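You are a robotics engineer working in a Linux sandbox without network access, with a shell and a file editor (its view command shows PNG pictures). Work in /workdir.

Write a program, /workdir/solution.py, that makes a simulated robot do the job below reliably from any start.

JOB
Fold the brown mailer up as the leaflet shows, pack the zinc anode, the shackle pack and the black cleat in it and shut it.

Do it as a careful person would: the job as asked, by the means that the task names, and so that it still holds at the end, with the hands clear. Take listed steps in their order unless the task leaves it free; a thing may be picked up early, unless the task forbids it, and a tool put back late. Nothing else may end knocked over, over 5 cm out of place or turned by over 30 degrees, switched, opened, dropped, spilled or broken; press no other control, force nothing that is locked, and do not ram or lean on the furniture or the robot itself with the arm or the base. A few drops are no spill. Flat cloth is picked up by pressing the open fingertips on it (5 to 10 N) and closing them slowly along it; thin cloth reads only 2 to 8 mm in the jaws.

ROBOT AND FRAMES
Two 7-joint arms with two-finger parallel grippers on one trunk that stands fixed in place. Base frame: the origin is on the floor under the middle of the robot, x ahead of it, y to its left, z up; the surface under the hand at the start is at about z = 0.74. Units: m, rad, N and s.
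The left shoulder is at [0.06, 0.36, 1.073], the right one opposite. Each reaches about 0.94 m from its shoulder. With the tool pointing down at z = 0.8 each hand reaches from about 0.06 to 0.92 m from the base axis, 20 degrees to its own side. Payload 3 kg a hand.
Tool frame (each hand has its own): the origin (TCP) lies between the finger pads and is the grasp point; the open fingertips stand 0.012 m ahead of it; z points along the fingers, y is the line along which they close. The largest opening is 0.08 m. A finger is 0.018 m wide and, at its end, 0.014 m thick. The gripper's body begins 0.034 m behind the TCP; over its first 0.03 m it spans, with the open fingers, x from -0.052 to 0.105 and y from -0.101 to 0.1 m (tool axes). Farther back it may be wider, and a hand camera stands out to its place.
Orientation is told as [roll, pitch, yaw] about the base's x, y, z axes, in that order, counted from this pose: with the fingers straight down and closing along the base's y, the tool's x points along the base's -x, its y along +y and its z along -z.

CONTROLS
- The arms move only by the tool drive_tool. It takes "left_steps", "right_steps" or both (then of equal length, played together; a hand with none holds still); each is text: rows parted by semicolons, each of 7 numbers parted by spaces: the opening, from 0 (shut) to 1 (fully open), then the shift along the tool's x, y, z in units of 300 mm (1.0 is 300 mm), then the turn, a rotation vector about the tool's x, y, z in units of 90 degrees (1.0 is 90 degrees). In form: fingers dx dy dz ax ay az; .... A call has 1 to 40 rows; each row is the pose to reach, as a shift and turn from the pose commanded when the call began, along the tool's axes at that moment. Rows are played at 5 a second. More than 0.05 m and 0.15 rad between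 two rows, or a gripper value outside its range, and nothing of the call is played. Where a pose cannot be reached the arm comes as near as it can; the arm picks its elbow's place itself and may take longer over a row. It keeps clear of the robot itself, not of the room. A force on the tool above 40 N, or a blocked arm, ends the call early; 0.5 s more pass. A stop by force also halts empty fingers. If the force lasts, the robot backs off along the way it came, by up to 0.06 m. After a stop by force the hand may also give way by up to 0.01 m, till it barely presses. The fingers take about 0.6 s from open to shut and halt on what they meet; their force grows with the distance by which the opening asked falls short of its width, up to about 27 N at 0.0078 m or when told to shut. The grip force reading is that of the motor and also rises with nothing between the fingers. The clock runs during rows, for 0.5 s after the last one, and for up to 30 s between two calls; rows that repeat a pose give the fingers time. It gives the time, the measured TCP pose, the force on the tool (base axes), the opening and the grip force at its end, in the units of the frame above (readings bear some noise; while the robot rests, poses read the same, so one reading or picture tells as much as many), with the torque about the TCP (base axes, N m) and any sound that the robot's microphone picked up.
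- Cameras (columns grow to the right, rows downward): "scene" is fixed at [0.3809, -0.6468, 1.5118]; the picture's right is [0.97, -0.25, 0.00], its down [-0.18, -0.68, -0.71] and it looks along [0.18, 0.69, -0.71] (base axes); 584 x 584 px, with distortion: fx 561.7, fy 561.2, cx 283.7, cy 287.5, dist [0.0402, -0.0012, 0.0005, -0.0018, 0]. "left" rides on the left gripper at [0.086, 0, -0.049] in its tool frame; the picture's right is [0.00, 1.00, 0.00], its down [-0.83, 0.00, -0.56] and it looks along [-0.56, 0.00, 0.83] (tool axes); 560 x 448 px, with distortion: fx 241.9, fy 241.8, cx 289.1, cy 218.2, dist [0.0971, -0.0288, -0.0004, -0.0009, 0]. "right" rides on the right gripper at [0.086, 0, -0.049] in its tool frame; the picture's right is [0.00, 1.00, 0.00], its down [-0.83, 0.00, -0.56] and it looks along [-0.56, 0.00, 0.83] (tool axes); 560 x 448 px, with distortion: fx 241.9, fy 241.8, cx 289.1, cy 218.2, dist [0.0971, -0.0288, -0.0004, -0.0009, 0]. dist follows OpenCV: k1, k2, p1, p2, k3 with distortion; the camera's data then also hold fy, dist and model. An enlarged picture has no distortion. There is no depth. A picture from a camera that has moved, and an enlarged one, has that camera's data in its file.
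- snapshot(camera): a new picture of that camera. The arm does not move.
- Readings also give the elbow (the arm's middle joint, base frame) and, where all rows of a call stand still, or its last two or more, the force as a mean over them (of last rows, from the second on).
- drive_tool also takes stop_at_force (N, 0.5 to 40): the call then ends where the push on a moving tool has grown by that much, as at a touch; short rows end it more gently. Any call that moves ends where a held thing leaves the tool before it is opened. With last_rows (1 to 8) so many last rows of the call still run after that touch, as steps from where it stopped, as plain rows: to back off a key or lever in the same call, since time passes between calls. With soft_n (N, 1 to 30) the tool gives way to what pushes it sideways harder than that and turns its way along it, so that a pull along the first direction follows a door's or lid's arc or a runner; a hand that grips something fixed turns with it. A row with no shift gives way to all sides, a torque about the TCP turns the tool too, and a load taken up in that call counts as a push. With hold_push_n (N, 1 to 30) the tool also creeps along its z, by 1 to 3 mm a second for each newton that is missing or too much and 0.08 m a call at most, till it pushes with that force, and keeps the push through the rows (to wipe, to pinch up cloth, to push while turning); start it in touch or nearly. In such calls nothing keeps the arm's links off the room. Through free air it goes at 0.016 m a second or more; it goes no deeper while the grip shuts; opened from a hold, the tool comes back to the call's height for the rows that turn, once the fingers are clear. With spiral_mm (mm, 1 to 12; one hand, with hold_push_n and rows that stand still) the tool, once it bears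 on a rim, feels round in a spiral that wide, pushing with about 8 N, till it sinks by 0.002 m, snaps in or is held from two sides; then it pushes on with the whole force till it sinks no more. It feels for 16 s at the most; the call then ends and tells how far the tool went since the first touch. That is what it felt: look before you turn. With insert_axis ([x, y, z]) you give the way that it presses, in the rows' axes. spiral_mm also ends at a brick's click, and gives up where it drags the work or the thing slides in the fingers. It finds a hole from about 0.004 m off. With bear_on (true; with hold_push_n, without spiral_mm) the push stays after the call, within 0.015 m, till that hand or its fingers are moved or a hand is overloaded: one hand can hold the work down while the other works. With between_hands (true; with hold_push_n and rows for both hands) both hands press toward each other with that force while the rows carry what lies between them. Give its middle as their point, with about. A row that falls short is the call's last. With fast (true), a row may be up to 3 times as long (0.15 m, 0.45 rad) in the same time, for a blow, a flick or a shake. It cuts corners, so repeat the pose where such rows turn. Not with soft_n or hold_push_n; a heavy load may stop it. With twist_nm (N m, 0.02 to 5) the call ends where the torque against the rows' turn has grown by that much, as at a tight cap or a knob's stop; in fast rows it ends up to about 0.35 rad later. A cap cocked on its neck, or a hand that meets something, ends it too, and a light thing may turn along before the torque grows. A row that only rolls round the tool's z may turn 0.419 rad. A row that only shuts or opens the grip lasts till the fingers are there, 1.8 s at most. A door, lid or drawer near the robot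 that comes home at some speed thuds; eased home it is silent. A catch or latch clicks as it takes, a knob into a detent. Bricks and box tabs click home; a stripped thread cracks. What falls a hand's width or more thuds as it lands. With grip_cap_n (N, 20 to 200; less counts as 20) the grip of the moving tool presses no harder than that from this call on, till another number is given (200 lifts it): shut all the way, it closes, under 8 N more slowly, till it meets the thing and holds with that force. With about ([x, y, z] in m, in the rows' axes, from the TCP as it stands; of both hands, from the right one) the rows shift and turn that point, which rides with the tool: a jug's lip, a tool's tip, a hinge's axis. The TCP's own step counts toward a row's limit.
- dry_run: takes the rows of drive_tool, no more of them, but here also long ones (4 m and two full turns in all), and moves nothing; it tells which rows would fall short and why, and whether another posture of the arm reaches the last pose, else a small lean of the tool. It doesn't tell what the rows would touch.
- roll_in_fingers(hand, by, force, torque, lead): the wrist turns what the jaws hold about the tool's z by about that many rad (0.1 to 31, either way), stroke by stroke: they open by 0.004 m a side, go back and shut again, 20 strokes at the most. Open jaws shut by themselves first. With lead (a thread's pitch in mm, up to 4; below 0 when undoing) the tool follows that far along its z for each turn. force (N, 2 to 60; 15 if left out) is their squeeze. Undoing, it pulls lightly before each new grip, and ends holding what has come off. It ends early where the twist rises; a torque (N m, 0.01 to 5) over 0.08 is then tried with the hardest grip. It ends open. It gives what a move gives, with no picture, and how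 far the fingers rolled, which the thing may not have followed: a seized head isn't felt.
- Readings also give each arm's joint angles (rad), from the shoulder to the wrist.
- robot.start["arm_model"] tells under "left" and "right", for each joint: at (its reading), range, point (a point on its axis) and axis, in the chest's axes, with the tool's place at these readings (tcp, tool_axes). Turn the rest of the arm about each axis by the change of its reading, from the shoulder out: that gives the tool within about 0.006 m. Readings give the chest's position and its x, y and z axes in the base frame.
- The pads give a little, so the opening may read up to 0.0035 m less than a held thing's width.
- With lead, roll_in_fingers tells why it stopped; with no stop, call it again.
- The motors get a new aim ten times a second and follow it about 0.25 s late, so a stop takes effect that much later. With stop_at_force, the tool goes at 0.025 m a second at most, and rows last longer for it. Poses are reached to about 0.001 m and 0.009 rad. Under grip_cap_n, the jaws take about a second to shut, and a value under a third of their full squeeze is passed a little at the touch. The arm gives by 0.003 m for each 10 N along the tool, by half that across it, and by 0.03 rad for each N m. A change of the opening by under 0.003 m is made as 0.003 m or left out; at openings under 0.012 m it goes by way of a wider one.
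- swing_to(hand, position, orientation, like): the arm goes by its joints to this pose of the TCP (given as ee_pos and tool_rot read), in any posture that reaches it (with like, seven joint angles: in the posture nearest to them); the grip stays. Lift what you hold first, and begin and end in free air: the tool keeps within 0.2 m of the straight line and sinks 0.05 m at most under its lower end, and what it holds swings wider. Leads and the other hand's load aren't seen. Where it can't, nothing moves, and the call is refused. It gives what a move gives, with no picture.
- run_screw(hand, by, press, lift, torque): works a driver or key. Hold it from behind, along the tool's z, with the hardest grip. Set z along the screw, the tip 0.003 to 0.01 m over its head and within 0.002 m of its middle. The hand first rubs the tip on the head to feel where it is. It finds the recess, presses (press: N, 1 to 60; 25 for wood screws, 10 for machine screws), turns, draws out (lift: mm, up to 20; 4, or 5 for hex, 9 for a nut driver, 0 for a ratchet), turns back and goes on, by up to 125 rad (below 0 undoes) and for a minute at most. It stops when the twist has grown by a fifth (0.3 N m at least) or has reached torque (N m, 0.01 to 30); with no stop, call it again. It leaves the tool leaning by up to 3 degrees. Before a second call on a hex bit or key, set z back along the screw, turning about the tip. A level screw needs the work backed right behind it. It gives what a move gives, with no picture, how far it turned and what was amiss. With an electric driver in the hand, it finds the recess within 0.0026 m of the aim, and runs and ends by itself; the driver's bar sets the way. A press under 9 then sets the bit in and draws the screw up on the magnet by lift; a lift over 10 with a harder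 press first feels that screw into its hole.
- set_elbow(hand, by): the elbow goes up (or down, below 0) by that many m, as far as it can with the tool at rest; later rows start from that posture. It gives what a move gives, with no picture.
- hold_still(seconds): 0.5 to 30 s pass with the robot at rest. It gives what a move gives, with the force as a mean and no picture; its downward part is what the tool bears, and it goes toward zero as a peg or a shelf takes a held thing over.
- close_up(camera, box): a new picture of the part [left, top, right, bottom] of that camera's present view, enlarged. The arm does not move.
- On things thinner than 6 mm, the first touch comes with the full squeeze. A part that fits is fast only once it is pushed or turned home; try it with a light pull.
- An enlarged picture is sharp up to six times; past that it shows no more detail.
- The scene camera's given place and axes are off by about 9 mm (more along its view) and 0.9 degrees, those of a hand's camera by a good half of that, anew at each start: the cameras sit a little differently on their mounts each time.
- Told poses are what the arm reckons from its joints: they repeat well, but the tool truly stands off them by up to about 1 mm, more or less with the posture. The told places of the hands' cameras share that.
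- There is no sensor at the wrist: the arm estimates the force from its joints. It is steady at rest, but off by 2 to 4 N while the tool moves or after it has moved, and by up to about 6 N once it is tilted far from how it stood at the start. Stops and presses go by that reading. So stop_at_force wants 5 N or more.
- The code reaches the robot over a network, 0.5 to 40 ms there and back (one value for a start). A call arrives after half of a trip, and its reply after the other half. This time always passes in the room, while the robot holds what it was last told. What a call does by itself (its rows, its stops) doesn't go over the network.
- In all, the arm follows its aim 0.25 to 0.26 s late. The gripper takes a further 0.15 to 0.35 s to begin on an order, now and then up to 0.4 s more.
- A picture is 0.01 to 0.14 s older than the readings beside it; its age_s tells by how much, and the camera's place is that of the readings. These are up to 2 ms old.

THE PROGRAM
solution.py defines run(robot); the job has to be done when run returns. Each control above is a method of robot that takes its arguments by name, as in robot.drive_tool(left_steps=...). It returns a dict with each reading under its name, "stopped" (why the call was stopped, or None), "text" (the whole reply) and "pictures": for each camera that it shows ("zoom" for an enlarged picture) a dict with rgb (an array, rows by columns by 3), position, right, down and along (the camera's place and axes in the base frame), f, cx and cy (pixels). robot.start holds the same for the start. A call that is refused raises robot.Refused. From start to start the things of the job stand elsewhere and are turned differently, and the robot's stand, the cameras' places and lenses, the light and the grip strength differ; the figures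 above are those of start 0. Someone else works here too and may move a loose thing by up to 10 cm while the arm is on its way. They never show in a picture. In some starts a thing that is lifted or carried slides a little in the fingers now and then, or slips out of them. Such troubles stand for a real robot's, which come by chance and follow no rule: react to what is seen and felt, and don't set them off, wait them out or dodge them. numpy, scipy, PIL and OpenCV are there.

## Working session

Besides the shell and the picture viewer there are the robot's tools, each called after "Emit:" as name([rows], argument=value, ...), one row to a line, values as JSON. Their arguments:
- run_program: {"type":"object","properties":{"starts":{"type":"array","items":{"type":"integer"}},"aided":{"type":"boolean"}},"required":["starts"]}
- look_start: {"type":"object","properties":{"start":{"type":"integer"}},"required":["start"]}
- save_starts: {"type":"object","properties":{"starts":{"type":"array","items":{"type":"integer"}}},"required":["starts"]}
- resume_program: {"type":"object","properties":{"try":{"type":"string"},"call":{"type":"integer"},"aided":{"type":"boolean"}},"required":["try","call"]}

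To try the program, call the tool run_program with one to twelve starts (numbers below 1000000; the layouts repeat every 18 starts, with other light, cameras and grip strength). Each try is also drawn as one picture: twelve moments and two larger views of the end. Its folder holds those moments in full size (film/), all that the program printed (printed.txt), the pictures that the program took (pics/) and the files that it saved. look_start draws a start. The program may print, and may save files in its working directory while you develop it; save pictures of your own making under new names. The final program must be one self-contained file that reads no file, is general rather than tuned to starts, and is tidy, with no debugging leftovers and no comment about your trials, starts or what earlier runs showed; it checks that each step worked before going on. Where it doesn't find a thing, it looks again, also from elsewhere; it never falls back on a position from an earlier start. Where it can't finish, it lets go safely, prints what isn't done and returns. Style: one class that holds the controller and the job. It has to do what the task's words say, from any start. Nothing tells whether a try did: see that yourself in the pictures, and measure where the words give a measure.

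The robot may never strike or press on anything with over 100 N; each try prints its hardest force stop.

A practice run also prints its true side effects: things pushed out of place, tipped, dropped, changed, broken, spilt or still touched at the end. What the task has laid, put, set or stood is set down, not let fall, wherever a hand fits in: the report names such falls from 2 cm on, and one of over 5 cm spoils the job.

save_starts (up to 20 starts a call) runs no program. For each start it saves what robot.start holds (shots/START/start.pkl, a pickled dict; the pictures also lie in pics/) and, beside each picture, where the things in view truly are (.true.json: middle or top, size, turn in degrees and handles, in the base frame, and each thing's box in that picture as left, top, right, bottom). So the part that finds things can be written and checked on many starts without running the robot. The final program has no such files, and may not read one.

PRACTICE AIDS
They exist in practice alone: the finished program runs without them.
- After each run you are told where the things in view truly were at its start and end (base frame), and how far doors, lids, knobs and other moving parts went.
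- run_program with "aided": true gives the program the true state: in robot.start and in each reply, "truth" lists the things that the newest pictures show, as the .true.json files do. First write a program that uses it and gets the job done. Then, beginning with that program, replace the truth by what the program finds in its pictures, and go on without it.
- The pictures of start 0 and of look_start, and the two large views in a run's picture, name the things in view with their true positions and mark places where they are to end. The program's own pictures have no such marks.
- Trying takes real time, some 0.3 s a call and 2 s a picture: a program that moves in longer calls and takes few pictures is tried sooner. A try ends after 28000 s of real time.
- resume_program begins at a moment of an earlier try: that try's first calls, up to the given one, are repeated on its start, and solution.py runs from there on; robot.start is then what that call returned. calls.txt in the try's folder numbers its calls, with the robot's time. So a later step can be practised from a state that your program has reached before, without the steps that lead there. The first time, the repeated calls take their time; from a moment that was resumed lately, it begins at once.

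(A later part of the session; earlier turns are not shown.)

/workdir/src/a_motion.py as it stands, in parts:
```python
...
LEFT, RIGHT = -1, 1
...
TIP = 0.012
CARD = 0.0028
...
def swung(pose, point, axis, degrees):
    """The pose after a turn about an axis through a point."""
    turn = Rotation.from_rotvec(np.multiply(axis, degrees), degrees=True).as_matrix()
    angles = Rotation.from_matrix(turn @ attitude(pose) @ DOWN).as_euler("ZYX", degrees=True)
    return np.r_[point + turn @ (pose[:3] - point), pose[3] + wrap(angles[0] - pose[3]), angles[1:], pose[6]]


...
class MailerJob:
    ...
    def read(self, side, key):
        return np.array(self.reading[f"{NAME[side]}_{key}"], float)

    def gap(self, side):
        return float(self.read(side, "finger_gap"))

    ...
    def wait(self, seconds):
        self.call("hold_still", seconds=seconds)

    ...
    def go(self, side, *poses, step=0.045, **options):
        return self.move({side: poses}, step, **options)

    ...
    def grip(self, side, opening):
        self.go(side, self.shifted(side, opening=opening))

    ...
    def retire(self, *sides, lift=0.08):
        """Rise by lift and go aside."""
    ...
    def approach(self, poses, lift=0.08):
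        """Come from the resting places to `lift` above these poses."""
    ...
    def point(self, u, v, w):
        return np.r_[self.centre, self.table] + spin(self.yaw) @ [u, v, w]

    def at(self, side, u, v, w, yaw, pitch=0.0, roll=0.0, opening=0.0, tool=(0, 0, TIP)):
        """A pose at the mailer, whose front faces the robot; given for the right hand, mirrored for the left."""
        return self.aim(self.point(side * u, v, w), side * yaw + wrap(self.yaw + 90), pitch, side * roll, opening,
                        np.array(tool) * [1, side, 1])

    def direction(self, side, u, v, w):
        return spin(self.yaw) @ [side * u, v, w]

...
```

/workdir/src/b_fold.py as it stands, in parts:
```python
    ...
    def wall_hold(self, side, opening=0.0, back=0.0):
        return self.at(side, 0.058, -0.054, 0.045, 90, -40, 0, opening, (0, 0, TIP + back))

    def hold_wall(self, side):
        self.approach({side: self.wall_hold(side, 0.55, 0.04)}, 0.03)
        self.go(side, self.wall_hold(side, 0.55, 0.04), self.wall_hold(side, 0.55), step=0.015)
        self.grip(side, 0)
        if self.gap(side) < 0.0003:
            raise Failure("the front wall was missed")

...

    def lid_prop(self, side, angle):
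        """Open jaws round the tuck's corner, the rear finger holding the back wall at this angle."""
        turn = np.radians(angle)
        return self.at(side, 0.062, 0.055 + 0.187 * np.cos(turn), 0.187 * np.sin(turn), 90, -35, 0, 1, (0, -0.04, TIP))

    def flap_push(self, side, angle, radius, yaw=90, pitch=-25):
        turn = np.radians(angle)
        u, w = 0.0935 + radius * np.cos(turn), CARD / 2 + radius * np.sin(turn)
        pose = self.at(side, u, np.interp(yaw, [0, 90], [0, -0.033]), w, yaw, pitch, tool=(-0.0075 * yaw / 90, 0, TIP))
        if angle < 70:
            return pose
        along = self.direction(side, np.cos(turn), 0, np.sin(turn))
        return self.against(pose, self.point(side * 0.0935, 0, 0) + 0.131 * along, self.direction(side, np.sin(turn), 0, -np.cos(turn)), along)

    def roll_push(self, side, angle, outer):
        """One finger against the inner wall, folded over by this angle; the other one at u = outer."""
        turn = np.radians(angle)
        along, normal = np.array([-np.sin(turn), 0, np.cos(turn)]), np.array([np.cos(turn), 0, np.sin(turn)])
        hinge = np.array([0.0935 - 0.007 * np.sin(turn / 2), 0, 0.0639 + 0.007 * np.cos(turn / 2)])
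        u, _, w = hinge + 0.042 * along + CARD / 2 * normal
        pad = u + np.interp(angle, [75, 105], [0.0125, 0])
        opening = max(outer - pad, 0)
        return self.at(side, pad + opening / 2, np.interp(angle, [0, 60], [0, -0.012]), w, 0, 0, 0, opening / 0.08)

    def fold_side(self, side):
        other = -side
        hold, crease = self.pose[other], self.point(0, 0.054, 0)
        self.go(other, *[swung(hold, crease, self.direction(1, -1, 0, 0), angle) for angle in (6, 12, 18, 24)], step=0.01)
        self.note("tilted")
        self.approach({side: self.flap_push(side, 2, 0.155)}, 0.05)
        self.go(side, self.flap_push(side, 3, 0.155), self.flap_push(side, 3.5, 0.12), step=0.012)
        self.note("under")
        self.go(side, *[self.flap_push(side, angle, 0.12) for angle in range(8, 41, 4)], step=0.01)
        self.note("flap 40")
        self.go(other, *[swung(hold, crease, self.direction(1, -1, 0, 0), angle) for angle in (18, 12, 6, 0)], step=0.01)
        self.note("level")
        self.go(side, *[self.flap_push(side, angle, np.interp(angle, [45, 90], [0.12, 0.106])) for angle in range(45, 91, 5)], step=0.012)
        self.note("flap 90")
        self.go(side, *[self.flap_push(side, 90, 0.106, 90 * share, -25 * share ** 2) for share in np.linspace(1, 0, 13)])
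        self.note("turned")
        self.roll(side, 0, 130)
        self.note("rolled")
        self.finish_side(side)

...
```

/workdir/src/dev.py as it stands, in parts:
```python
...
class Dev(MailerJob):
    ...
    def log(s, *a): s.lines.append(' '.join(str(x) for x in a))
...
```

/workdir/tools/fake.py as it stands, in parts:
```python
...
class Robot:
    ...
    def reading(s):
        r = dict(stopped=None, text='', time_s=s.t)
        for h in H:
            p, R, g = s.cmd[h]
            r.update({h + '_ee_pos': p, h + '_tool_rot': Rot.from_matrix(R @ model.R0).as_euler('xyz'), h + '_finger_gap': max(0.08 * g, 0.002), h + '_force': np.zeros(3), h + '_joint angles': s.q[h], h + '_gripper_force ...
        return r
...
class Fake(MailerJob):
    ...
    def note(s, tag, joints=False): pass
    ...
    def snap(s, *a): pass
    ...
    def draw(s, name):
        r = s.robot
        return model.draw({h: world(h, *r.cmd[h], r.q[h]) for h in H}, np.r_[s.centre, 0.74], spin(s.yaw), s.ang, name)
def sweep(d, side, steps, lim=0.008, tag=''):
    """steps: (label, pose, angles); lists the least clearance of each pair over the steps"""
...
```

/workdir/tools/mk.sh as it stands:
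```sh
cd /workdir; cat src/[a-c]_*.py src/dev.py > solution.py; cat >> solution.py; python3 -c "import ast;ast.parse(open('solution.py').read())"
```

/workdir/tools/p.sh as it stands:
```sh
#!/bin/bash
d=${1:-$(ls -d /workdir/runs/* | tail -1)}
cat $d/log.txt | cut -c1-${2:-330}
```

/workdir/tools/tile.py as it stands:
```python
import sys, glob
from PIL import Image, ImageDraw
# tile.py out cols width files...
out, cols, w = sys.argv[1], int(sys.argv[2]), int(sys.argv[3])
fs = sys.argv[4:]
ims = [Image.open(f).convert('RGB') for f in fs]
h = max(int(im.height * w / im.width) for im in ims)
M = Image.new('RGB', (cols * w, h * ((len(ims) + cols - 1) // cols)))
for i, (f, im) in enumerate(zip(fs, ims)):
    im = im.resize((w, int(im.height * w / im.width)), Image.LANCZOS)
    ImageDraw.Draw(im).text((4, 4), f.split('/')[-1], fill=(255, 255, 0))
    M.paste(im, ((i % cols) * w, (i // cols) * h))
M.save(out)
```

View /workdir/view/leaf.png

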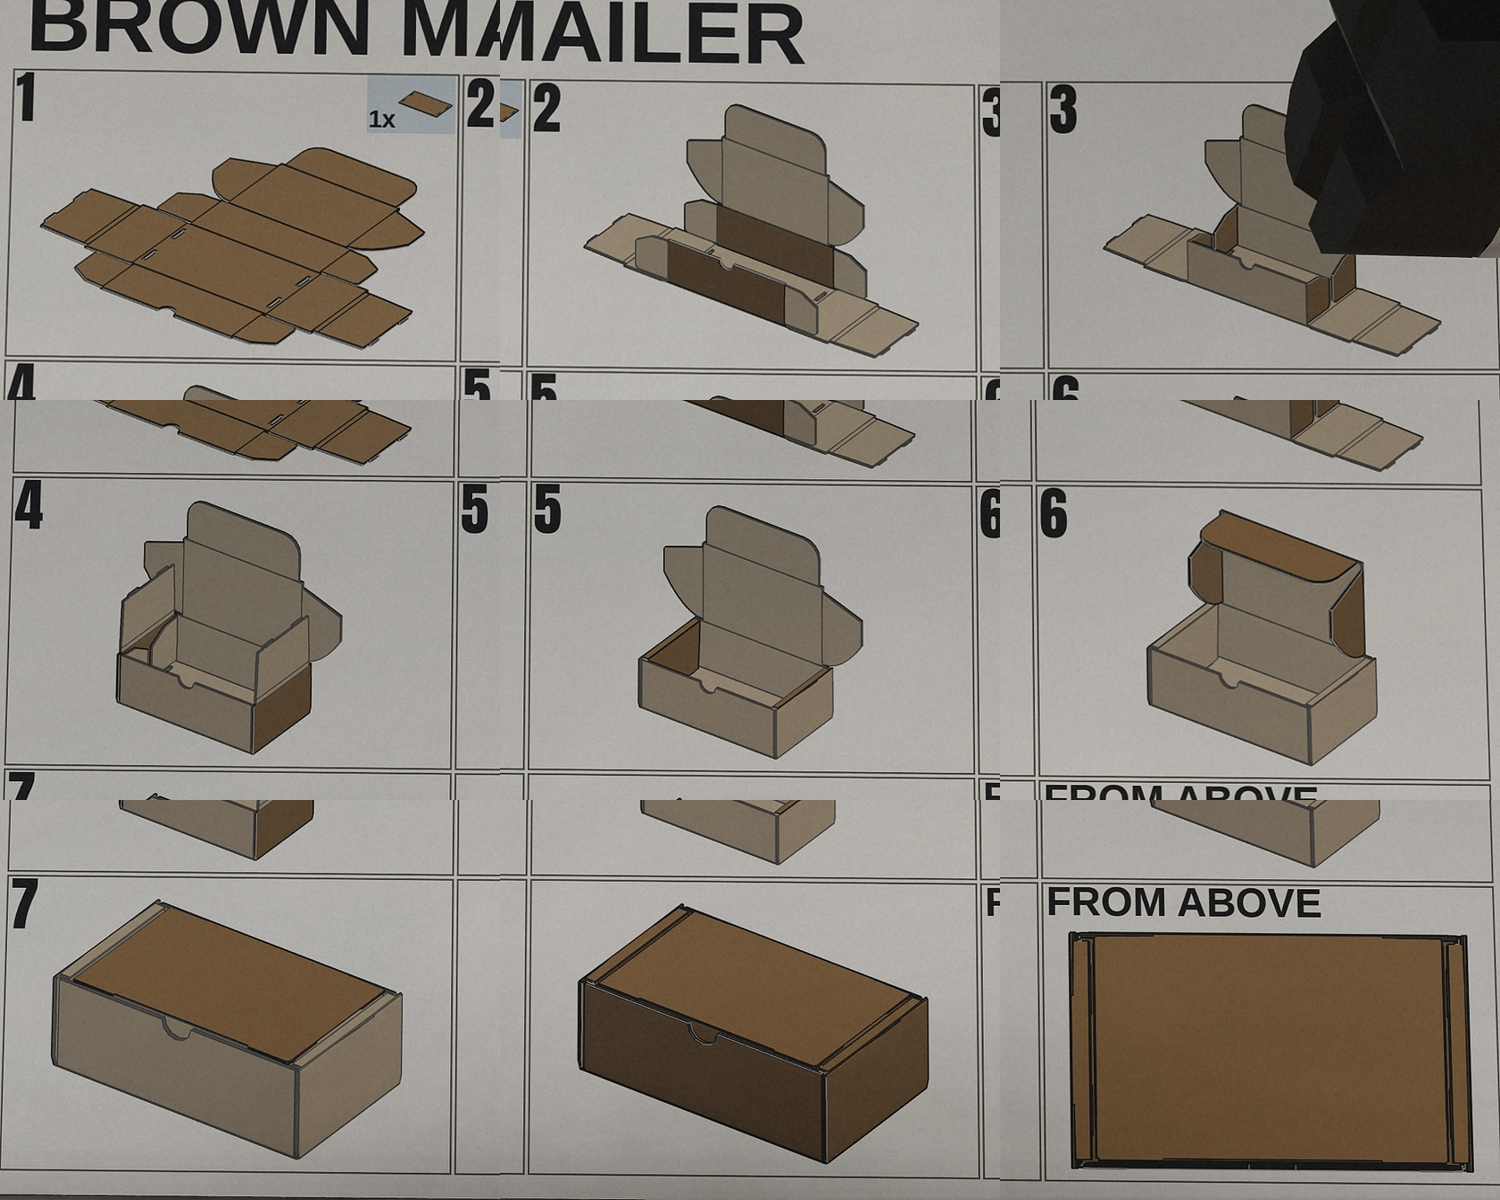

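```bash
cd /workdir; ls runs | tail -12; cat runs/042_start16/log.txt | cut -c1-260 | tail -45; cat /tmp/job.py; ls runs/042_start16 runs/042_start16/pics; nproc; free -g
```

```text
037_start16
038_start16
039_start16
040_start16
041_start16
042_start16
043_start0
043_start1
043_start14
043_start2
043_start3
043_start9
#96 ear 90 t233 Bw=87 Fw=90 RBe=88 | d(-2 0 1) -0 t0 | l(-1 1 1) r(-2 -1 -1)
#97 ear 120 t235 Bw=80 Fw=90 RBe=117 | d(-2 1 1) 1 t0 | l(1 2 2) r(-5 -2 -1)
#98 ear 150 t236 Bw=68 Fw=89 RBe=140 | d(-2 1 1) 1 t0 | l(1 0 1) r(-4 -2 -0)
#101 ear done t247 Fw=90 RBe=81 | d(-1 0 1) -0 t0 | l(-0 -0 1) r(-3 -0 0)
#103 behind t252 Bw=70 Fw=90 RBe=81 | d(-1 0 1) -0 t0 | l(-2 -0 1) r(-2 0 -0)
#104 ear 30 t254 Bw=70 Fw=90 RBe=81 RFe=24 | d(-3 2 1) 2 t0 | l(1 1 1) r(-6 -0 2)
#105 ear 60 t255 Bw=70 Fw=90 RBe=81 RFe=56 | d(-2 1 1) 1 t0 | l(0 2 2) r(-3 -1 2)
#106 ear 90 t257 Fw=90 RBe=81 RFe=96 | d(-2 1 1) 1 t0 | l(-1 3 2) r(-1 -2 2)
#107 ear 120 t258 Bw=71 Fw=90 RBe=81 RFe=121 | d(-1 0 1) -0 t0 | l(-2 3 2) r(-1 -1 2)
#108 ear 150 t260 Bw=71 Fw=90 RBe=81 RFe=149 | d(-2 0 1) -0 t0 | l(-1 2 1) r(-2 -2 0)
#111 ear done t267 Fw=90 RBe=81 RFe=86 | d(-1 0 1) -0 t0 | l(-0 0 -0) r(-2 -0 -1)
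#119 held t284 Bw=71 Fw=90 RBe=81 RFe=86 | d(-1 0 1) -0 t0 | l(-0 0 1) r(-3 -2 -1)
#123 behind t290 Fw=90 LBe=6 RBe=81 RFe=86 | d(-1 -1 1) 1 t0 | l(0 1 1) r(-2 -0 -1)
#124 ear 30 t292 Fw=91 LBe=22 RBe=81 RFe=86 | d(-1 -2 1) 1 t0 | l(-0 1 -0) r(-4 -1 -1)
#125 ear 60 t294 Bw=91 Fw=90 LBe=56 RBe=80 RFe=86 | d(-1 -1 1) 1 t0 | l(-0 2 0) r(-3 -3 -1)
#126 ear 90 t296 Bw=87 Fw=90 LBe=91 RBe=80 RFe=86 | d(0 0 1) -0 t0 | l(-2 2 1) r(-2 -2 0)
#127 ear 120 t298 Bw=77 Fw=90 LBe=120 RBe=80 RFe=86 | d(0 0 1) -0 t0 | l(-2 0 0) r(-2 -1 -0)
#128 ear 150 t300 Bw=67 Fw=89 LBe=142 RBe=80 RFe=86 | d(0 0 1) -0 t0 | l(-2 2 1) r(-1 -1 -1)
#131 ear done t310 Fw=90 LBe=82 RBe=80 RFe=86 | d(-1 0 1) -0 t0 | l(-1 2 0) r(-3 -1 -1)
#133 behind t316 Bw=70 Fw=90 LBe=82 LFe=2 RBe=80 RFe=86 | d(-1 0 1) -0 t0 | l(-2 2 1) r(-2 -1 -0)
#134 ear 30 t317 Bw=70 Fw=90 LBe=82 LFe=27 RBe=80 RFe=86 | d(1 2 1) -1 t0 | l(-4 -0 1) r(0 -0 -1)
#135 ear 60 t319 Bw=70 Fw=90 LBe=82 LFe=61 RBe=80 RFe=86 | d(0 0 1) -0 t0 | l(-2 1 2) r(-2 -2 -2)
#136 ear 90 t320 Fw=90 LBe=82 LFe=101 RBe=80 RFe=86 | d(0 0 1) -0 t0 | l(-1 3 2) r(-2 -2 -3)
#137 ear 120 t322 Bw=70 Fw=90 LBe=82 LFe=122 RBe=80 RFe=86 | d(-0 -1 1) -0 t0 | l(1 2 2) r(-3 -2 -2)
#138 ear 150 t323 Bw=71 Fw=90 LBe=82 LFe=150 RBe=80 RFe=86 | d(-1 0 1) -0 t0 | l(1 1 1) r(-2 -0 -3)
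#141 ear done t330 Fw=90 LBe=82 LFe=86 RBe=80 RFe=86 | d(-1 0 1) 1 t0 | l(0 1 2) r(-2 -2 -1)
#143 tilted t335 Bw=71 Fw=90 LBe=82 LFe=86 RBe=80 RFe=86 | d(-1 5 22) 1 t23 | l(0 1 0) r(-3 -1 -0)
#146 under t342 Bw=71 Fw=91 LFe=86 RBe=80 RFe=86 | d(2 5 23) 1 t23 | l(-1 7 0) r(-4 -8 -0)
#147 flap 40 t345 Bw=70 Fw=92 LBe=82 LFe=86 Liw=12 Low=24 Lwt=14 RBe=80 RFe=86 | d(0 4 22) 1 t22 | l(0 2 1) r(-3 -2 -2)
#148 level t347 Bw=70 Fw=88 LBe=82 LFe=86 Liw=7 Low=35 Lwt=9 RBe=80 RFe=86 | d(2 6 2) -2 t1 | l(-4 -1 -1) r(2 -1 4)
#149 flap 90 t349 Fw=90 LBe=88 LFe=89 Liw=6 Low=85 Lwt=8 RBe=80 RFe=86 | d(-1 0 1) -0 t0 | l(-1 0 0) r(-1 -1 -0)
#150 turned t355 Fw=90 LBe=88 LFe=89 Liw=4 Low=86 Lwt=6 RBe=80 RFe=86 | d(0 0 1) -0 t0 | l(0 1 0) r(-2 -1 0)
#151 rolled t361 Bw=71 Fw=90 LBe=94 LFe=90 Liw=75 Low=90 Lwt=54 RBe=80 RFe=86 | d(-1 0 1) -0 t0 | l(-0 0 4) r(-2 -0 -2)
#153 let go t364 Bw=71 Fw=85 LBe=92 LFe=89 Liw=77 Low=89 Lwt=53 | d(-1 -1 0) -0 t0 | l(-3 -0 3) r(-4 0 -1)
#154 propped t368 Bw=71 Fw=85 LBe=90 LFe=89 Liw=89 Low=89 Lwt=49 lid=14 | d(2 -17 6) -11 t6 | l(-3 0 1) r(2 -2 1)
#155 roll 140 t369 Bw=71 Fw=85 LBe=90 LFe=89 Liw=100 Low=89 Lwt=45 lid=14 | d(2 -19 4) -12 t4 | l(-1 0 7) r(0 -2 -2)
#156 roll 150 t370 Bw=71 Fw=85 LBe=89 LFe=89 Liw=108 Low=89 Lwt=42 lid=18 tuck=2 | d(1 -20 2) -12 t1 | l(1 -1 11) r(1 -1 -2)
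#157 roll 160 t372 Bw=72 Fw=85 LBe=89 LFe=90 Liw=115 Low=90 Lwt=40 lid=18 tuck=2 | d(-2 -21 0) -12 t0 | l(-2 3 6) r(1 -1 -1)
#158 roll 170 t373 Bw=72 Fw=85 LBe=89 LFe=90 Liw=118 Low=90 Lwt=42 lid=22 tuck=2 | d(-1 -15 0) -8 t0 | l(-4 -2 12) r(1 -1 -0)
#159 w 0.020 t375 Bw=72 Fw=84 LBe=90 LFe=90 Liw=118 Low=90 Lwt=48 lid=22 tuck=2 | d(-1 -14 0) -8 t0 | l(-3 2 18) r(1 -1 -1)
#160 w 0.017 t376 Bw=73 Fw=84 LBe=90 LFe=90 Liw=117 Low=90 Lwt=49 lid=22 tuck=2 | d(-1 -14 0) -8 t0 | l(-6 4 25) r(1 -1 -0)
#161 w 0.014 t377 Bw=73 Fw=84 LBe=90 LFe=90 Liw=117 Low=90 Lwt=50 lid=22 tuck=2 | d(-1 -14 0) -8 t0 | l(-9 6 32) r(1 -1 -1)
#162 w 0.012 t378 Bw=73 Fw=84 LBe=90 LFe=90 Liw=117 Low=90 Lwt=52 lid=21 tuck=2 | d(-1 -14 0) -7 t0 | l(-9 6 35) r(1 -1 -1)
#163 pinched 0.0104 t380 Bw=74 Fw=84 LBe=90 LFe=90 Liw=124 Low=90 Lwt=55 lid=22 tuck=2 | d(1 -12 0) -6 t0 | l(-9 7 30) r(0 -1 -0)
#165 opened t383 Bw=74 Fw=84 LBe=89 LFe=89 Liw=113 Low=90 Lwt=39 lid=20 tuck=2 | d(-9 -12 0) -6 t0 | l(-2 1 4) r(-1 -1 -1)
def job(d):
    import json, time
    def eye(x, y, z, yaw, pitch=34):
        return d.aim(np.array([x, y, 0.74 + z]), yaw, pitch, 0, 1, (0.086, 0, -0.049))
    t0 = time.time()
    d.move({LEFT: eye(0.5, 0.3, 0.36, -60), RIGHT: eye(0.5, -0.3, 0.36, 60)}); d.snap('left', 'right', 'scene')
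    d.move({LEFT: d.rest(LEFT) + [0, 0.1, 0, 0, 0, 0, 0], RIGHT: eye(0.53, 0.0, 0.36, 0)}); d.snap('right')
    d.go(RIGHT, eye(0.55, -0.03, 0.33, 90, 25)); d.snap('right')
    d.go(RIGHT, eye(0.6, 0.0, 0.33, 175, 25)); d.snap('right')
    d.log('real', time.time() - t0, d.reading['time_s'])
    json.dump(d.th, open('truth.json', 'w'))
runs/042_start16:
calls.txt
film
film.png
log.txt
pics
printed.txt
solution.py

runs/042_start16/pics:
000_left.json
000_left.png
000_right.json
000_right.png
000_scene.json
000_scene.png
002_scene.json
002_scene.png
012_scene.json
012_scene.png
023_scene.json
023_scene.png
046_scene.json
046_scene.png
066_scene.json
066_scene.png
089_scene.json
089_scene.png
107_scene.json
107_scene.png
196_left.json
196_left.png
2
               total        used        free      shared  buff/cache   available
Mem:               3           0           3           0           0           3
Swap:              0           0           0
```

```bash
cd /workdir; python3 - <<'E'
s=open('src/b_fold.py').read()
i=s.index('    def lid_prop'); j=s.index('    def flap_push')
s=s[:i]+'''    def lid_hold(self, side, angle, opening=0.0, back=0.0, press=0.0):
        """The jaws on the lid's upper corner, with the back wall standing at this angle."""
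        pose = self.at(side, 0.078, 0.054, 0.142 - press, 90, -50, 0, opening, (0, 0, TIP + back))
        return swung(pose, self.point(0, 0.054, CARD / 2), self.direction(1, -1, 0, 0), 90 - angle)

    def hold_lid(self, side):
        """Change the grip from the front wall to the lid, and stand the back wall upright with it."""
        self.grip(side, 0.55)
        self.go(side, self.wall_hold(side, 0.55, 0.05), self.lid_hold(side, 76, 1, 0.07))
        self.go(side, self.lid_hold(side, 76, 1), step=0.02)
        self.note("at lid")
        self.grip(side, 0)
        self.note("lid gripped %.4f" % self.gap(side))
        self.go(side, *[self.lid_hold(side, angle, press=0.0015) for angle in (76, 80, 84, 88, 91)], step=0.008)
        self.ang["Bw"] = 90
        self.note("upright")

'''+s[j:]
i=s.index('    def fold_side')
s=s[:i]+'''    def lift_flap(self, side):
        other = -side
        hold, crease = self.pose[other], self.point(0, 0.054, 0)
        self.go(other, *[swung(hold, crease, self.direction(1, -1, 0, 0), angle) for angle in (6, 12, 18, 24)], step=0.01)
        self.note("tilted")
        self.approach({side: self.flap_push(side, 2, 0.155)}, 0.05)
        self.go(side, self.flap_push(side, 3, 0.155), self.flap_push(side, 3.5, 0.12), step=0.012)
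        self.note("under")
        self.go(side, *[self.flap_push(side, angle, 0.12) for angle in range(8, 41, 4)], step=0.01)
        self.note("flap 40")
        self.go(other, *[swung(hold, crease, self.direction(1, -1, 0, 0), angle) for angle in (18, 12, 6, 0)], step=0.01)
        self.note("level")

    def swing_flap(self, side, first, last):
        self.go(side, *[self.flap_push(side, angle, np.interp(angle, [45, 90], [0.12, 0.106]))
                        for angle in np.linspace(first, last, 10)], step=0.012)
        self.note("flap %d" % last)

    def roll_side(self, side):
        self.go(side, *[self.flap_push(side, 90, 0.106, 90 * share, -25 * share ** 2) for share in np.linspace(1, 0, 13)])
        self.note("turned")
        self.roll(side, 0, 120)
        self.note("rolled")
        for a in (130, 140, 150, 160, 170, 180):
            self.roll(side, a - 5, a)
            self.note("roll %d" % a)
        for w in (0.020, 0.018):
            self.go(side, self.at(side, 0.0905, -0.012, w, 0, opening=0.14), step=0.001)
            self.note("w %.3f" % w)
        self.grip(side, 0)
        self.note("pinched %.4f" % self.gap(side))
        self.grip(side, 0.4)
        self.note("opened")

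    def roll(self, side, first, last):
        self.go(side, *[self.roll_push(side, angle, np.interp(angle, [105, 130], [0.108, 0.097]))
                        for angle in np.arange(first, last + 1, 5)], step=0.006)
'''
open('src/b_fold.py','w').write(s)
E
cat /tmp/t8.py; cat > /tmp/t9.py <<'E'
import sys; sys.path.insert(0,'/workdir/tools')
from fake import *
d=Fake(0.41,0); d.centre=np.array([0.54,0]); d.yaw=-90
d.ang=dict(Fw=90,Bw=71,LFe=86,RFe=86,LBe=82,RBe=82)
d.robot.quiet=True; d.retire(LEFT,RIGHT); d.hold_wall(RIGHT); d.lift_flap(LEFT); d.ang['Low']=50; d.robot.quiet=False
d.robot.lim=0.006
d.hold_lid(RIGHT); print(d.robot.q); d.draw('/tmp/a.png')
d.ang['Low']=90; d.robot.lim=0.001
d.swing_flap(LEFT,40,90); d.ang.update(Lwt=90,Liw=90); d.roll_side(LEFT); d.draw('/tmp/b.png')
E
python3 /tmp/t9.py; python3 tools/tile.py /tmp/c.png 1 1260 /tmp/a.png /tmp/b.png
```

```text
import sys; sys.path.insert(0,'/workdir/tools')
from fake import *
d=Fake(0.33,0)
def eye(x, y, z, yaw, pitch=34): return d.aim(np.array([x, y, 0.74 + z]), yaw, pitch, 0, 1, (0.086, 0, -0.049))
d.move({LEFT: eye(0.5, 0.3, 0.36, -60), RIGHT: eye(0.5, -0.3, 0.36, 60)})
d.move({LEFT: d.rest(LEFT) + [0, 0.1, 0, 0, 0, 0, 0], RIGHT: eye(0.53, 0.0, 0.36, 0)})
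d.go(RIGHT, eye(0.55, -0.03, 0.33, 90, 25)); d.go(RIGHT, eye(0.6, 0.0, 0.33, 175, 25)); print(d.robot.t)
{'left': array([ 0.156,  0.278,  0.156,  2.461,  0.973,  0.456, -2.164]), 'right': array([ 0.17 ,  0.406,  0.16 ,  2.125,  1.295,  0.788, -2.321])}
#17 swing_flap (10 rows): l.body-Llidwg -1@9
#18 roll_side (24 rows): l.body-Llidwg -1@0
#26 roll_side (2 rows): l.body-Low 1@1, l.body-Lwt 1@1, l.body-Liw 1@1
#27 roll_side (2 rows): l.body-Low -0@1, l.body-Lwt -1@1, l.body-Liw -1@1
#28 roll_side>grip (1 rows): l.body-Low -0@0, l.body-Lwt -1@0, l.body-Liw -1@0
#29 roll_side>grip (1 rows): l.body-Low -0@0, l.body-Lwt -1@0, l.body-Liw -1@0
```

```bash
cd /workdir; cat > /tmp/t10.py <<'E'
import sys; sys.path.insert(0,'/workdir/tools')
from fake import *
for a0,y1 in ((65,45),(70,50),(75,55),(70,60),(75,65)):
    d=Fake(0.41,0); d.centre=np.array([0.54,0]); d.yaw=-90
    d.ang=dict(Fw=90,Bw=71,LFe=90,RFe=86,LBe=90,RBe=82)
    d.robot.quiet=True; d.retire(LEFT,RIGHT); d.hold_wall(RIGHT); d.lift_flap(LEFT); d.ang['Low']=50; d.hold_lid(RIGHT)
    st=[]
    for a in range(40,a0,5): st.append((a,d.flap_push(LEFT,a,np.interp(a,[45,90],[0.12,0.106])),dict(Low=a)))
    for y in np.arange(90,-1,-5):
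        a=np.interp(y,[y1,90],[90,a0]); st.append(('y%d'%y,d.flap_push(LEFT,a,np.interp(a,[45,90],[0.12,0.106]),y,-25*(y/90)**2),dict(Low=a)))
    sweep(d,LEFT,st,0.012,str((a0,y1)))
E
python3 /tmp/t10.py
```

```text
(65, 45) tip-Liw -1@45, fing-Liw -1@y0, block-Llidwg 4@y0, block-lid 11@y5
(70, 50) tip-Liw -1@45, fing-Liw -1@y0, block-Llidwg 4@y0, block-lid 11@y5
(75, 55) tip-Liw -1@45, fing-Liw -1@y0, body-Llidwg 8@y90, block-Llidwg 4@y0, block-lid 11@y5
(70, 60) tip-Liw -1@45, fing-Liw -1@y0, block-Llidwg 4@y0, block-lid 11@y5
(75, 65) tip-Liw -1@45, fing-Liw -1@y0, body-Llidwg 8@y90, block-Llidwg 4@y0, block-lid 11@y5
```

```bash
cd /workdir; python3 - <<'E'
s=open('src/b_fold.py').read()
s=s.replace("np.interp(yaw, [0, 90], [0, -0.033])","np.interp(yaw, [0, 90], [-0.004, -0.033])")
s=s.replace("np.interp(angle, [0, 60], [0, -0.012])","np.interp(angle, [0, 60], [-0.004, -0.012])")
s=s.replace('''    def flap_push(self, side, angle, radius, yaw=90, pitch=-25):
        turn = np.radians(angle)
''','''    def flap_push(self, side, angle, yaw=90, radius=None):
        turn, pitch = np.radians(angle), -25 * (yaw / 90) ** 2
        radius = radius or np.interp(angle, [45, 90], [0.12, 0.106])
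''')
s=s.replace("self.flap_push(side, 2, 0.155)","self.flap_push(side, 2, radius=0.155)").replace("self.flap_push(side, 3, 0.155), self.flap_push(side, 3.5, 0.12)","self.flap_push(side, 3, radius=0.155), self.flap_push(side, 3.5)").replace("self.flap_push(side, angle, 0.12) for","self.flap_push(side, angle) for")
s=s.replace('''[self.flap_push(side, angle, np.interp(angle, [45, 90], [0.12, 0.106]))
                        for angle in np.linspace(first, last, 10)]''','''[self.flap_push(side, angle) for angle in np.linspace(first, last, 10)]''')
s=s.replace('''        self.go(side, *[self.flap_push(side, 90, 0.106, 90 * share, -25 * share ** 2) for share in np.linspace(1, 0, 13)])
''','''        self.swing_flap(side, 40, 70)
        self.go(side, *[self.flap_push(side, np.interp(yaw, [55, 90], [90, 70]), yaw) for yaw in np.linspace(90, 0, 19)])
''')
open('src/b_fold.py','w').write(s)
E
cat > /tmp/job.py <<'E'
def job(d):
    d.centre=np.array([0.541,-0.001]); d.yaw=-90; d.edge=0.41; d.lane=0
    d.pose[LEFT][6]=0; d.pose[RIGHT][6]=0
    d.log(d.pose, d.flap_push(LEFT,40), d.wall_hold(RIGHT))
    d.swing_flap(LEFT,40,90); d.wait(2); d.swing_flap(LEFT,85,38)
    d.hold_lid(RIGHT)
    d.roll_side(LEFT)
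    d.log(d.reading['text'])
    d.snap('scene','left','right')
E
bash tools/mk.sh < /tmp/job.py
```

```text
(no output)
```

Emit:
resume_program(try="042_start16", call=148, aided=true)

```text
start 16: the program ran to its end; ended at 390 s after 24 calls; force stops 0; side effects: parcel lid is still touched; parcel right dust is still touched; parcel left inner is still touched; picture: runs/044_start16/film.png
truly, at the start (base frame, m): brown mailer middle [0.592, -0.08, 0.741], turned 120.0 degrees; zinc anode middle [0.696, 0.234, 0.748], turned -20.0 degrees; brown mailer inside top [0.589, -0.082, 0.743], turned 120.0 degrees; shackle pack middle [0.526, -0.354, 0.748], turned -173.0 degrees; black cleat middle [0.597, 0.279, 0.748], turned 119.0 degrees; brown mailer right front ear middle [0.608, 0.061, 0.741], turned to -0.0 degrees (shut 90.0, open 0.0); red pouring cup middle [0.755, 0.398, 0.77], turned -90.0 degrees; brown mailer right inner wall middle [0.496, 0.089, 0.741], turned to 0.0 degrees (shut 90.0, open 0.0); brown mailer right wall top middle [0.513, 0.059, 0.741], turned to 0.0 degrees (shut 90.0, open 0.0); brown mailer left outer wall middle [0.654, -0.188, 0.741], turned to -0.0 degrees (shut 90.0, open 0.0); brown mailer left wall top middle [0.671, -0.219, 0.741], turned to 0.0 degrees (shut 90.0, open 0.0); brown mailer left back ear middle [0.576, -0.22, 0.741], turned to 0.0 degrees (shut 90.0, open 0.0); wing nut middle [0.615, 0.43, 0.751], turned -90.0 degrees; brown mailer left inner wall middle [0.688, -0.248, 0.741], turned to 0.0 degrees (shut 90.0, open 0.0); wing nut middle [0.675, 0.43, 0.751], turned -75.0 degrees; brown mailer right outer wall middle [0.53, 0.029, 0.741], turned to -0.0 degrees (shut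 90.0, open 0.0)
truly, at the end (base frame, m): brown mailer middle [0.535, 0.0, 0.741], turned -90.0 degrees; zinc anode middle [0.696, 0.238, 0.748], turned -20.0 degrees; brown mailer inside top [0.539, 0.0, 0.743], turned -90.0 degrees; shackle pack middle [0.526, -0.354, 0.748], turned -173.0 degrees; black cleat middle [0.597, 0.279, 0.748], turned 119.0 degrees; brown mailer left outer wall middle [0.535, 0.094, 0.773], turned to 88.6 degrees (shut 90.0, open 0.0); brown mailer left inner wall middle [0.535, 0.079, 0.778], turned to 92.7 degrees (shut 90.0, open 0.0); brown mailer left wall top middle [0.535, 0.091, 0.806], turned to 70.0 degrees (shut 90.0, open 0.0); brown mailer left front ear middle [0.502, 0.09, 0.774], turned to 89.3 degrees (shut 90.0, open 0.0); brown mailer right lid wing middle [0.593, -0.105, 0.857], turned to -0.7 degrees (shut 90.0, open 0.0); brown mailer left back ear middle [0.566, 0.09, 0.773], turned to 89.3 degrees (shut 90.0, open 0.0); brown mailer lid middle [0.592, 0.0, 0.857], turned to 2.4 degrees (shut 90.0, open 0.0); brown mailer tuck flap middle [0.591, 0.0, 0.937], turned to 1.0 degrees (shut 90.0, open 0.0); brown mailer front wall middle [0.478, 0.0, 0.773], turned to 84.4 degrees (shut 90.0, open 0.0); brown mailer back wall middle [0.591, 0.0, 0.773], turned to 87.7 degrees (shut 90.0, open 0.0); brown mailer right back ear middle [0.568, -0.094, 0.773], turned to 80.4 degrees (shut 90.0, open 0.0)
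truly, parts that move: brown mailer right front ear turns from 90 (shut) to 0 (open) degrees: -0 at the start, -11.6 to 148.6 on the way, 85.5 at the end; brown mailer right inner wall turns from 90 (shut) to 0 (open) degrees: 0 at the start, 0 to 3 on the way, 0.1 at the end; brown mailer right wall top turns from 90 (shut) to 0 (open) degrees: 0 at the start, -0.3 to 2.9 on the way, -0.2 at the end; brown mailer left outer wall turns from 90 (shut) to 0 (open) degrees: -0 at the start, -0 to 90.3 on the way, 88.6 at the end; brown mailer left wall top turns from 90 (shut) to 0 (open) degrees: 0 at the start, 0 to 95.8 on the way, 70 at the end; brown mailer left back ear turns from 90 (shut) to 0 (open) degrees: 0 at the start, -6.9 to 142.1 on the way, 89.3 at the end; brown mailer left inner wall turns from 90 (shut) to 0 (open) degrees: 0 at the start, 0 to 111.7 on the way, 92.7 at the end; brown mailer right outer wall turns from 90 (shut) to 0 (open) degrees: -0 at the start, -0.1 to 2.6 on the way, 0.5 at the end
```

```bash
cd /workdir; bash tools/p.sh
```

```text
{-1: array([  0.504,   0.196,   0.825, -89.668, -24.924,   0.   ,   0.   ]), 1: array([  0.488,  -0.067,   0.796,  89.725, -40.623,  -0.802,   0.   ])} [  0.508   0.196   0.826 -90.    -25.     -0.      0.   ] [  0.487  -0.067   0.794  90.    -40.      0.      0.   ]
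#1 flap 90 t349 Fw=90 LBe=87 LFe=89 Liw=6 Low=85 Lwt=8 RBe=80 RFe=86 | d(-1 -1 1) 0 t0 | l(-1 1 -0) r(-0 -1 -1)
#3 flap 38 t354 Bw=71 Fw=90 LBe=82 LFe=86 Low=43 Lwt=3 RBe=80 RFe=86 | d(-1 -1 1) 0 t0 | l(-2 -1 0) r(-2 -1 -1)
#6 at lid t360 Bw=71 LBe=82 LFe=86 Low=43 Lwt=3 RBe=80 | d(2 3 0) 3 t0 | l(-0 -1 1) r(-2 -2 -1)
#7 lid gripped 0.0029 t361 Bw=76 LBe=82 LFe=86 Low=43 Lwt=3 RBe=80 | d(1 -2 1) 1 t0 | l(-0 -0 1) r(-2 -2 -1)
#8 upright t363 Bw=88 LBe=83 LFe=86 Low=41 Lwt=3 lid=2 RBe=80 | d(-0 -6 1) 1 t0 | l(-0 -0 1) r(-0 -1 -1)
#9 flap 70 t366 Bw=88 LBe=87 LFe=86 Liw=2 Low=68 Lwt=4 lid=2 RBe=80 | d(-0 -6 1) 1 t0 | l(-1 2 2) r(-1 -1 -1)
#10 turned t370 Bw=89 LBe=89 LFe=88 Liw=4 Low=85 Lwt=6 RBe=80 | d(-0 -4 1) 1 t0 | l(0 2 1) r(-2 -1 -2)
#11 rolled t376 Bw=88 Fw=84 LBe=90 LFe=90 Liw=24 Low=90 Lwt=90 lid=2 | d(1 -8 0) 2 t0 | l(0 2 4) r(-2 -1 -0)
#12 roll 130 t377 Bw=88 Fw=84 LBe=90 LFe=90 Liw=34 Low=90 Lwt=92 lid=2 | d(-0 -7 1) 1 t0 | l(-1 -2 4) r(-4 -2 -0)
#13 roll 140 t379 Bw=88 Fw=84 LBe=90 LFe=90 Liw=44 Low=90 Lwt=93 lid=2 | d(-0 -7 0) 1 t0 | l(2 -0 4) r(-3 -2 -0)
#14 roll 150 t380 Bw=88 Fw=85 LBe=90 LFe=90 Liw=53 Low=90 Lwt=95 lid=2 | d(-1 -6 1) 1 t0 | l(-1 -2 2) r(-2 0 -0)
#15 roll 160 t382 Bw=88 Fw=85 LBe=89 LFe=89 Liw=61 Low=90 Lwt=96 lid=2 | d(-1 -6 1) 1 t0 | l(-2 -2 3) r(-2 0 -1)
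#16 roll 170 t383 Bw=88 Fw=85 LBe=89 LFe=89 Liw=67 Low=89 Lwt=95 lid=2 | d(-1 -6 0) 0 t0 | l(-3 -4 8) r(-2 0 -2)
#17 roll 180 t384 Bw=88 Fw=85 LBe=89 LFe=89 Liw=96 Low=89 Lwt=76 lid=2 | d(-1 -6 0) 0 t0 | l(0 -2 11) r(-2 -0 -2)
#18 w 0.020 t386 Bw=88 Fw=85 LBe=90 LFe=90 Liw=98 Low=90 Lwt=74 lid=2 | d(-1 -6 0) 0 t0 | l(-2 -2 16) r(-2 -0 -3)
#19 w 0.018 t387 Bw=88 Fw=85 LBe=90 LFe=90 Liw=98 Low=90 Lwt=73 lid=2 | d(-1 -6 0) 0 t0 | l(-3 -1 21) r(-2 -0 -3)
#20 pinched 0.0090 t388 Bw=88 Fw=84 LBe=90 LFe=90 Liw=112 Low=90 Lwt=68 lid=3 | d(-0 -5 1) 0 t0 | l(-4 3 22) r(-2 -1 -3)
#21 opened t390 Bw=88 Fw=84 LBe=89 LFe=89 Liw=93 Low=89 Lwt=70 lid=2 | d(-1 -6 0) 0 t0 | l(2 -1 -0) r(-2 0 -2)
time_s: 389.5
left_ee_pos: [0.5313, 0.0898, 0.78]
left_tool_rot: [0.0, -0.005, 0.005]
left_force: [1.5, -0.9, -0.1]
left_mean force: [1.43, -0.45, 0.11]
left_moment: [-0.18, 0.09, -0.01]
left_finger_gap: 0.032
left_gripper_force: 1.0
left_joint angles: [0.824, 0.539, -0.269, 2.211, 0.332, 0.424, 0.291]
left_elbow: [0.2331, 0.206, 1.3032]
right_ee_pos: [0.5927, -0.0847, 0.8855]
right_tool_rot: [-0.005, -0.862, 1.592]
right_force: [-2.5, 0.4, -1.9]
right_mean force: [-2.31, 0.13, -2.0]
right_moment: [0.44, -0.26, -0.39]
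right_finger_gap: 0.0029
right_gripper_force: 42.4
right_joint angles: [0.148, 0.421, 0.187, 2.108, 1.25, 0.787, -2.29]
right_elbow: [0.2589, -0.315, 1.3282]
left joints allow a turn about the tool's z of: [4.887, -2.269]
chest position: [0.0001, 0.0, 1.0732]
chest axes: [[1.0, 0.0, 0.0], [0.0, 1.0, 0.0], [0.0, 0.0, 1.0]]
```

```bash
cd /workdir; tail -30 runs/044_start16/calls.txt | cut -c1-100; cat > /tmp/job.py <<'E'
def job(d):
    d.centre=np.array([0.541,-0.001]); d.yaw=-90; d.edge=0.41; d.lane=0
    p=d.roll_push(LEFT,160,0.097); d.log(d.pose[LEFT], p)
    d.pose[LEFT][6]=p[6]; d.pose[RIGHT][6]=0
    def n(tag): d.note(tag+' g%.4f y%.4f z%.4f gf%.0f'%(d.gap(LEFT),d.read(LEFT,'ee_pos')[1],d.read(LEFT,'ee_pos')[2]-0.752,d.read(LEFT,'gripper_force')))
    P=lambda u,w,g: d.at(LEFT,u,-0.014,w,0,opening=g/0.08)
    n('start')
    d.go(LEFT,P(0.0875,0.027,0.019),P(0.091,0.029,0.0107),P(0.091,0.029,0.0107),step=0.002); n('closed')
    for u in (0.091,0.093):
        d.go(LEFT,P(u,0.029,0.0107),step=0.002); n('u%.3f'%u)
        for w in (0.025,0.022,0.019,0.016):
            d.go(LEFT,P(u,w,0.0107),step=0.002); n('w%.3f'%w)
        d.go(LEFT,P(u,0.026,0.0107),step=0.003); n('up')
    d.snap('left')
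    d.go(LEFT,P(0.091,0.026,0.04)); n('open')
    d.snap('left')
E
bash tools/mk.sh < /tmp/job.py
```

```text
143 334.9 s drive_tool
144 338.3 s swing_to
145 340.4 s drive_tool
146 342.3 s drive_tool
147 344.7 s drive_tool
148 346.8 s drive_tool
149 349.3 s drive_tool
150 351.8 s hold_still
151 354.4 s drive_tool
152 356.0 s drive_tool
153 358.3 s drive_tool
154 359.6 s drive_tool
155 361.1 s drive_tool
156 363.4 s drive_tool
157 366.0 s drive_tool
158 370.3 s drive_tool
159 376.0 s drive_tool
160 377.4 s drive_tool
161 378.9 s drive_tool
162 380.3 s drive_tool
163 381.8 s drive_tool
164 382.7 s drive_tool
165 384.3 s drive_tool
166 385.8 s drive_tool
167 386.7 s drive_tool
168 387.6 s drive_tool
169 389.5 s drive_tool
170 389.6 s snapshot
171 389.6 s snapshot
172 389.6 s snapshot
```

Emit:
resume_program(try="044_start16", call=163, aided=true)

```text
start 16: the program ran to its end; ended at 398 s after 18 calls; force stops 0; side effects: parcel lid is still touched; parcel right dust is still touched; picture: runs/045_start16/film.png
truly, at the start (base frame, m): brown mailer middle [0.592, -0.08, 0.741], turned 120.0 degrees; zinc anode middle [0.696, 0.234, 0.748], turned -20.0 degrees; brown mailer inside top [0.589, -0.082, 0.743], turned 120.0 degrees; shackle pack middle [0.526, -0.354, 0.748], turned -173.0 degrees; black cleat middle [0.597, 0.279, 0.748], turned 119.0 degrees; brown mailer right front ear middle [0.608, 0.061, 0.741], turned to -0.0 degrees (shut 90.0, open 0.0); red pouring cup middle [0.755, 0.398, 0.77], turned -90.0 degrees; brown mailer right inner wall middle [0.496, 0.089, 0.741], turned to 0.0 degrees (shut 90.0, open 0.0); brown mailer right wall top middle [0.513, 0.059, 0.741], turned to 0.0 degrees (shut 90.0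, open 0.0); brown mailer left outer wall middle [0.654, -0.188, 0.741], turned to -0.0 degrees (shut 90.0, open 0.0); brown mailer left wall top middle [0.671, -0.219, 0.741], turned to 0.0 degrees (shut 90.0, open 0.0); brown mailer left back ear middle [0.576, -0.22, 0.741], turned to 0.0 degrees (shut 90.0, open 0.0); wing nut middle [0.615, 0.43, 0.751], turned -90.0 degrees; brown mailer left inner wall middle [0.688, -0.248, 0.741], turned to 0.0 degrees (shut 90.0, open 0.0); wing nut middle [0.675, 0.43, 0.751], turned -75.0 degrees; brown mailer right outer wall middle [0.53, 0.029, 0.741], turned to -0.0 degrees (shut 90.0, open 0.0)
truly, at the end (base frame, m): brown mailer middle [0.535, 0.0, 0.742], turned -89.0 degrees; zinc anode middle [0.696, 0.238, 0.748], turned -20.0 degrees; brown mailer inside top [0.539, 0.0, 0.743], turned -89.0 degrees; shackle pack middle [0.526, -0.354, 0.748], turned -173.0 degrees; black cleat middle [0.597, 0.279, 0.748], turned 119.0 degrees; brown mailer left inner wall middle [0.535, 0.086, 0.775], turned to 95.5 degrees (shut 90.0, open 0.0); brown mailer left outer wall middle [0.534, 0.093, 0.774], turned to 89.6 degrees (shut 90.0, open 0.0); brown mailer left front ear middle [0.503, 0.09, 0.773], turned to 89.5 degrees (shut 90.0, open 0.0); brown mailer left wall top middle [0.535, 0.09, 0.805], turned to 83.8 degrees (shut 90.0, open 0.0); brown mailer right lid wing middle [0.592, -0.105, 0.857], turned to -0.4 degrees (shut 90.0, open 0.0); brown mailer left back ear middle [0.565, 0.09, 0.773], turned to 89.5 degrees (shut 90.0, open 0.0); brown mailer lid middle [0.591, 0.0, 0.857], turned to 1.2 degrees (shut 90.0, open 0.0); brown mailer tuck flap middle [0.591, 0.0, 0.937], turned to 1.0 degrees (shut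 90.0, open 0.0); brown mailer front wall middle [0.48, -0.001, 0.773], turned to 87.9 degrees (shut 90.0, open 0.0); brown mailer back wall middle [0.59, 0.001, 0.773], turned to 88.8 degrees (shut 90.0, open 0.0); brown mailer right back ear middle [0.568, -0.094, 0.772], turned to 80.4 degrees (shut 90.0, open 0.0)
truly, parts that move: brown mailer right front ear turns from 90 (shut) to 0 (open) degrees: -0 at the start, -0 to 85.5 on the way, 85.4 at the end; brown mailer right inner wall turns from 90 (shut) to 0 (open) degrees: 0 at the start, 0 to 0.1 on the way, 0.1 at the end; brown mailer right wall top turns from 90 (shut) to 0 (open) degrees: 0 at the start, -0.2 to 0 on the way, -0.2 at the end; brown mailer left outer wall turns from 90 (shut) to 0 (open) degrees: -0 at the start, -0 to 90.3 on the way, 89.6 at the end; brown mailer left wall top turns from 90 (shut) to 0 (open) degrees: 0 at the start, 0 to 95.8 on the way, 83.8 at the end; brown mailer left back ear turns from 90 (shut) to 0 (open) degrees: 0 at the start, 0 to 89.5 on the way, 89.5 at the end; brown mailer left inner wall turns from 90 (shut) to 0 (open) degrees: 0 at the start, 0 to 102.3 on the way, 95.5 at the end; brown mailer right outer wall turns from 90 (shut) to 0 (open) degrees: -0 at the start, -0 to 0.8 on the way, 0.8 at the end
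```

```bash
cd /workdir; bash tools/p.sh
```

```text
[ 0.53   0.083  0.78   0.115 -0.115 -0.115  0.329] [0.529 0.083 0.778 0.    0.    0.    0.326]
#0 start g0.0263 y0.0830 z0.0276 gf1 t382 Bw=88 Fw=85 LFe=89 Liw=61 Low=90 Lwt=96 lid=2 RBe=80 RFe=85 | d(-1 -6 1) 1 t0 | l(-2 -2 3) r(-2 0 -1)
#1 !! stopped in row 7 (left hand): the held thing left the tool; the commanded pose is now the measured one  
#2 !! stopped in row 1 (left hand): the held thing left the tool; the commanded pose is now the measured one  
#3 closed g0.0101 y0.0904 z0.0288 gf2 t385 Bw=86 Fw=85 LFe=90 Liw=100 Low=90 Lwt=80 lid=4 RBe=80 RFe=85 | d(-1 -9 1) 1 t0 | l(0 -1 0) r(-3 0 -2)
#4 u0.091 g0.0101 y0.0904 z0.0288 gf1 t386 Bw=86 Fw=85 LFe=89 Liw=100 Low=90 Lwt=80 lid=4 RBe=80 RFe=85 | d(-1 -9 1) 1 t0 | l(0 -1 0) r(-3 -0 -2)
#5 !!   ['heard: click, click']
#5 w0.025 g0.0101 y0.0900 z0.0253 gf1 t387 Bw=87 Fw=87 LFe=90 Liw=98 Low=90 Lwt=82 lid=3 RBe=80 RFe=85 | d(-1 -8 1) 1 t0 | l(-0 -0 2) r(-4 -0 0)
#6 w0.022 g0.0101 y0.0896 z0.0230 gf1 t388 Bw=87 Fw=88 LFe=90 Liw=98 Low=90 Lwt=82 lid=2 RBe=80 RFe=85 | d(-1 -8 0) 1 t0 | l(-1 1 2) r(-3 0 -0)
#7 w0.019 g0.0101 y0.0896 z0.0205 gf2 t389 Bw=88 Fw=88 LFe=90 Liw=97 Low=90 Lwt=83 lid=2 RBe=80 RFe=85 | d(-1 -7 0) 1 t0 | l(1 1 3) r(-3 0 -1)
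#8 w0.016 g0.0101 y0.0896 z0.0204 gf1 t390 Bw=88 Fw=88 LFe=90 Liw=97 Low=90 Lwt=83 lid=2 RBe=80 RFe=85 | d(-1 -7 0) 1 t0 | l(1 2 10) r(-4 -0 -1)
#9 up g0.0101 y0.0899 z0.0253 gf1 t391 Bw=89 Fw=88 LFe=90 Liw=97 Low=90 Lwt=83 lid=3 RBe=80 RFe=85 | d(-1 -8 4) 1 t2 | l(-2 0 -1) r(-2 1 1)
#10 u0.093 g0.0101 y0.0919 z0.0292 gf1 t392 Bw=89 Fw=88 LFe=90 Liw=97 Low=90 Lwt=83 lid=4 RBe=80 RFe=85 | d(-3 -10 5) 1 t4 | l(1 -2 1) r(-3 1 0)
#11 w0.025 g0.0101 y0.0915 z0.0256 gf1 t393 Bw=89 Fw=88 LFe=90 Liw=97 Low=90 Lwt=83 lid=3 RBe=80 RFe=85 | d(-3 -8 3) 1 t2 | l(0 -2 1) r(-4 1 1)
#12 w0.022 g0.0101 y0.0913 z0.0230 gf1 t394 Bw=89 Fw=88 LFe=90 Liw=96 Low=90 Lwt=84 lid=2 RBe=80 RFe=85 | d(-2 -7 2) 1 t1 | l(-0 -2 3) r(-4 1 0)
#13 w0.019 g0.0101 y0.0915 z0.0204 gf1 t395 Bw=89 Fw=88 LFe=90 Liw=96 Low=90 Lwt=84 RBe=80 RFe=85 | d(-2 -6 1) 1 t0 | l(0 -2 4) r(-4 2 1)
#14 w0.016 g0.0101 y0.0911 z0.0202 gf1 t396 Bw=89 Fw=88 LFe=90 Liw=96 Low=90 Lwt=84 RBe=80 RFe=85 | d(-2 -6 0) 1 t0 | l(-0 -1 10) r(-3 2 1)
#15 up g0.0101 y0.0920 z0.0255 gf0 t397 Bw=89 Fw=88 LFe=90 Liw=96 Low=90 Lwt=84 lid=2 RBe=80 RFe=85 | d(-3 -7 3) 1 t2 | l(-0 -1 -1) r(-4 2 1)
#17 open g0.0400 y0.0899 z0.0259 gf0 t398 Bw=89 Fw=88 LFe=90 Liw=96 Low=90 Lwt=84 RBe=80 RFe=85 | d(-1 -6 1) 1 t0 | l(-1 1 1) r(-2 -1 0)
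```

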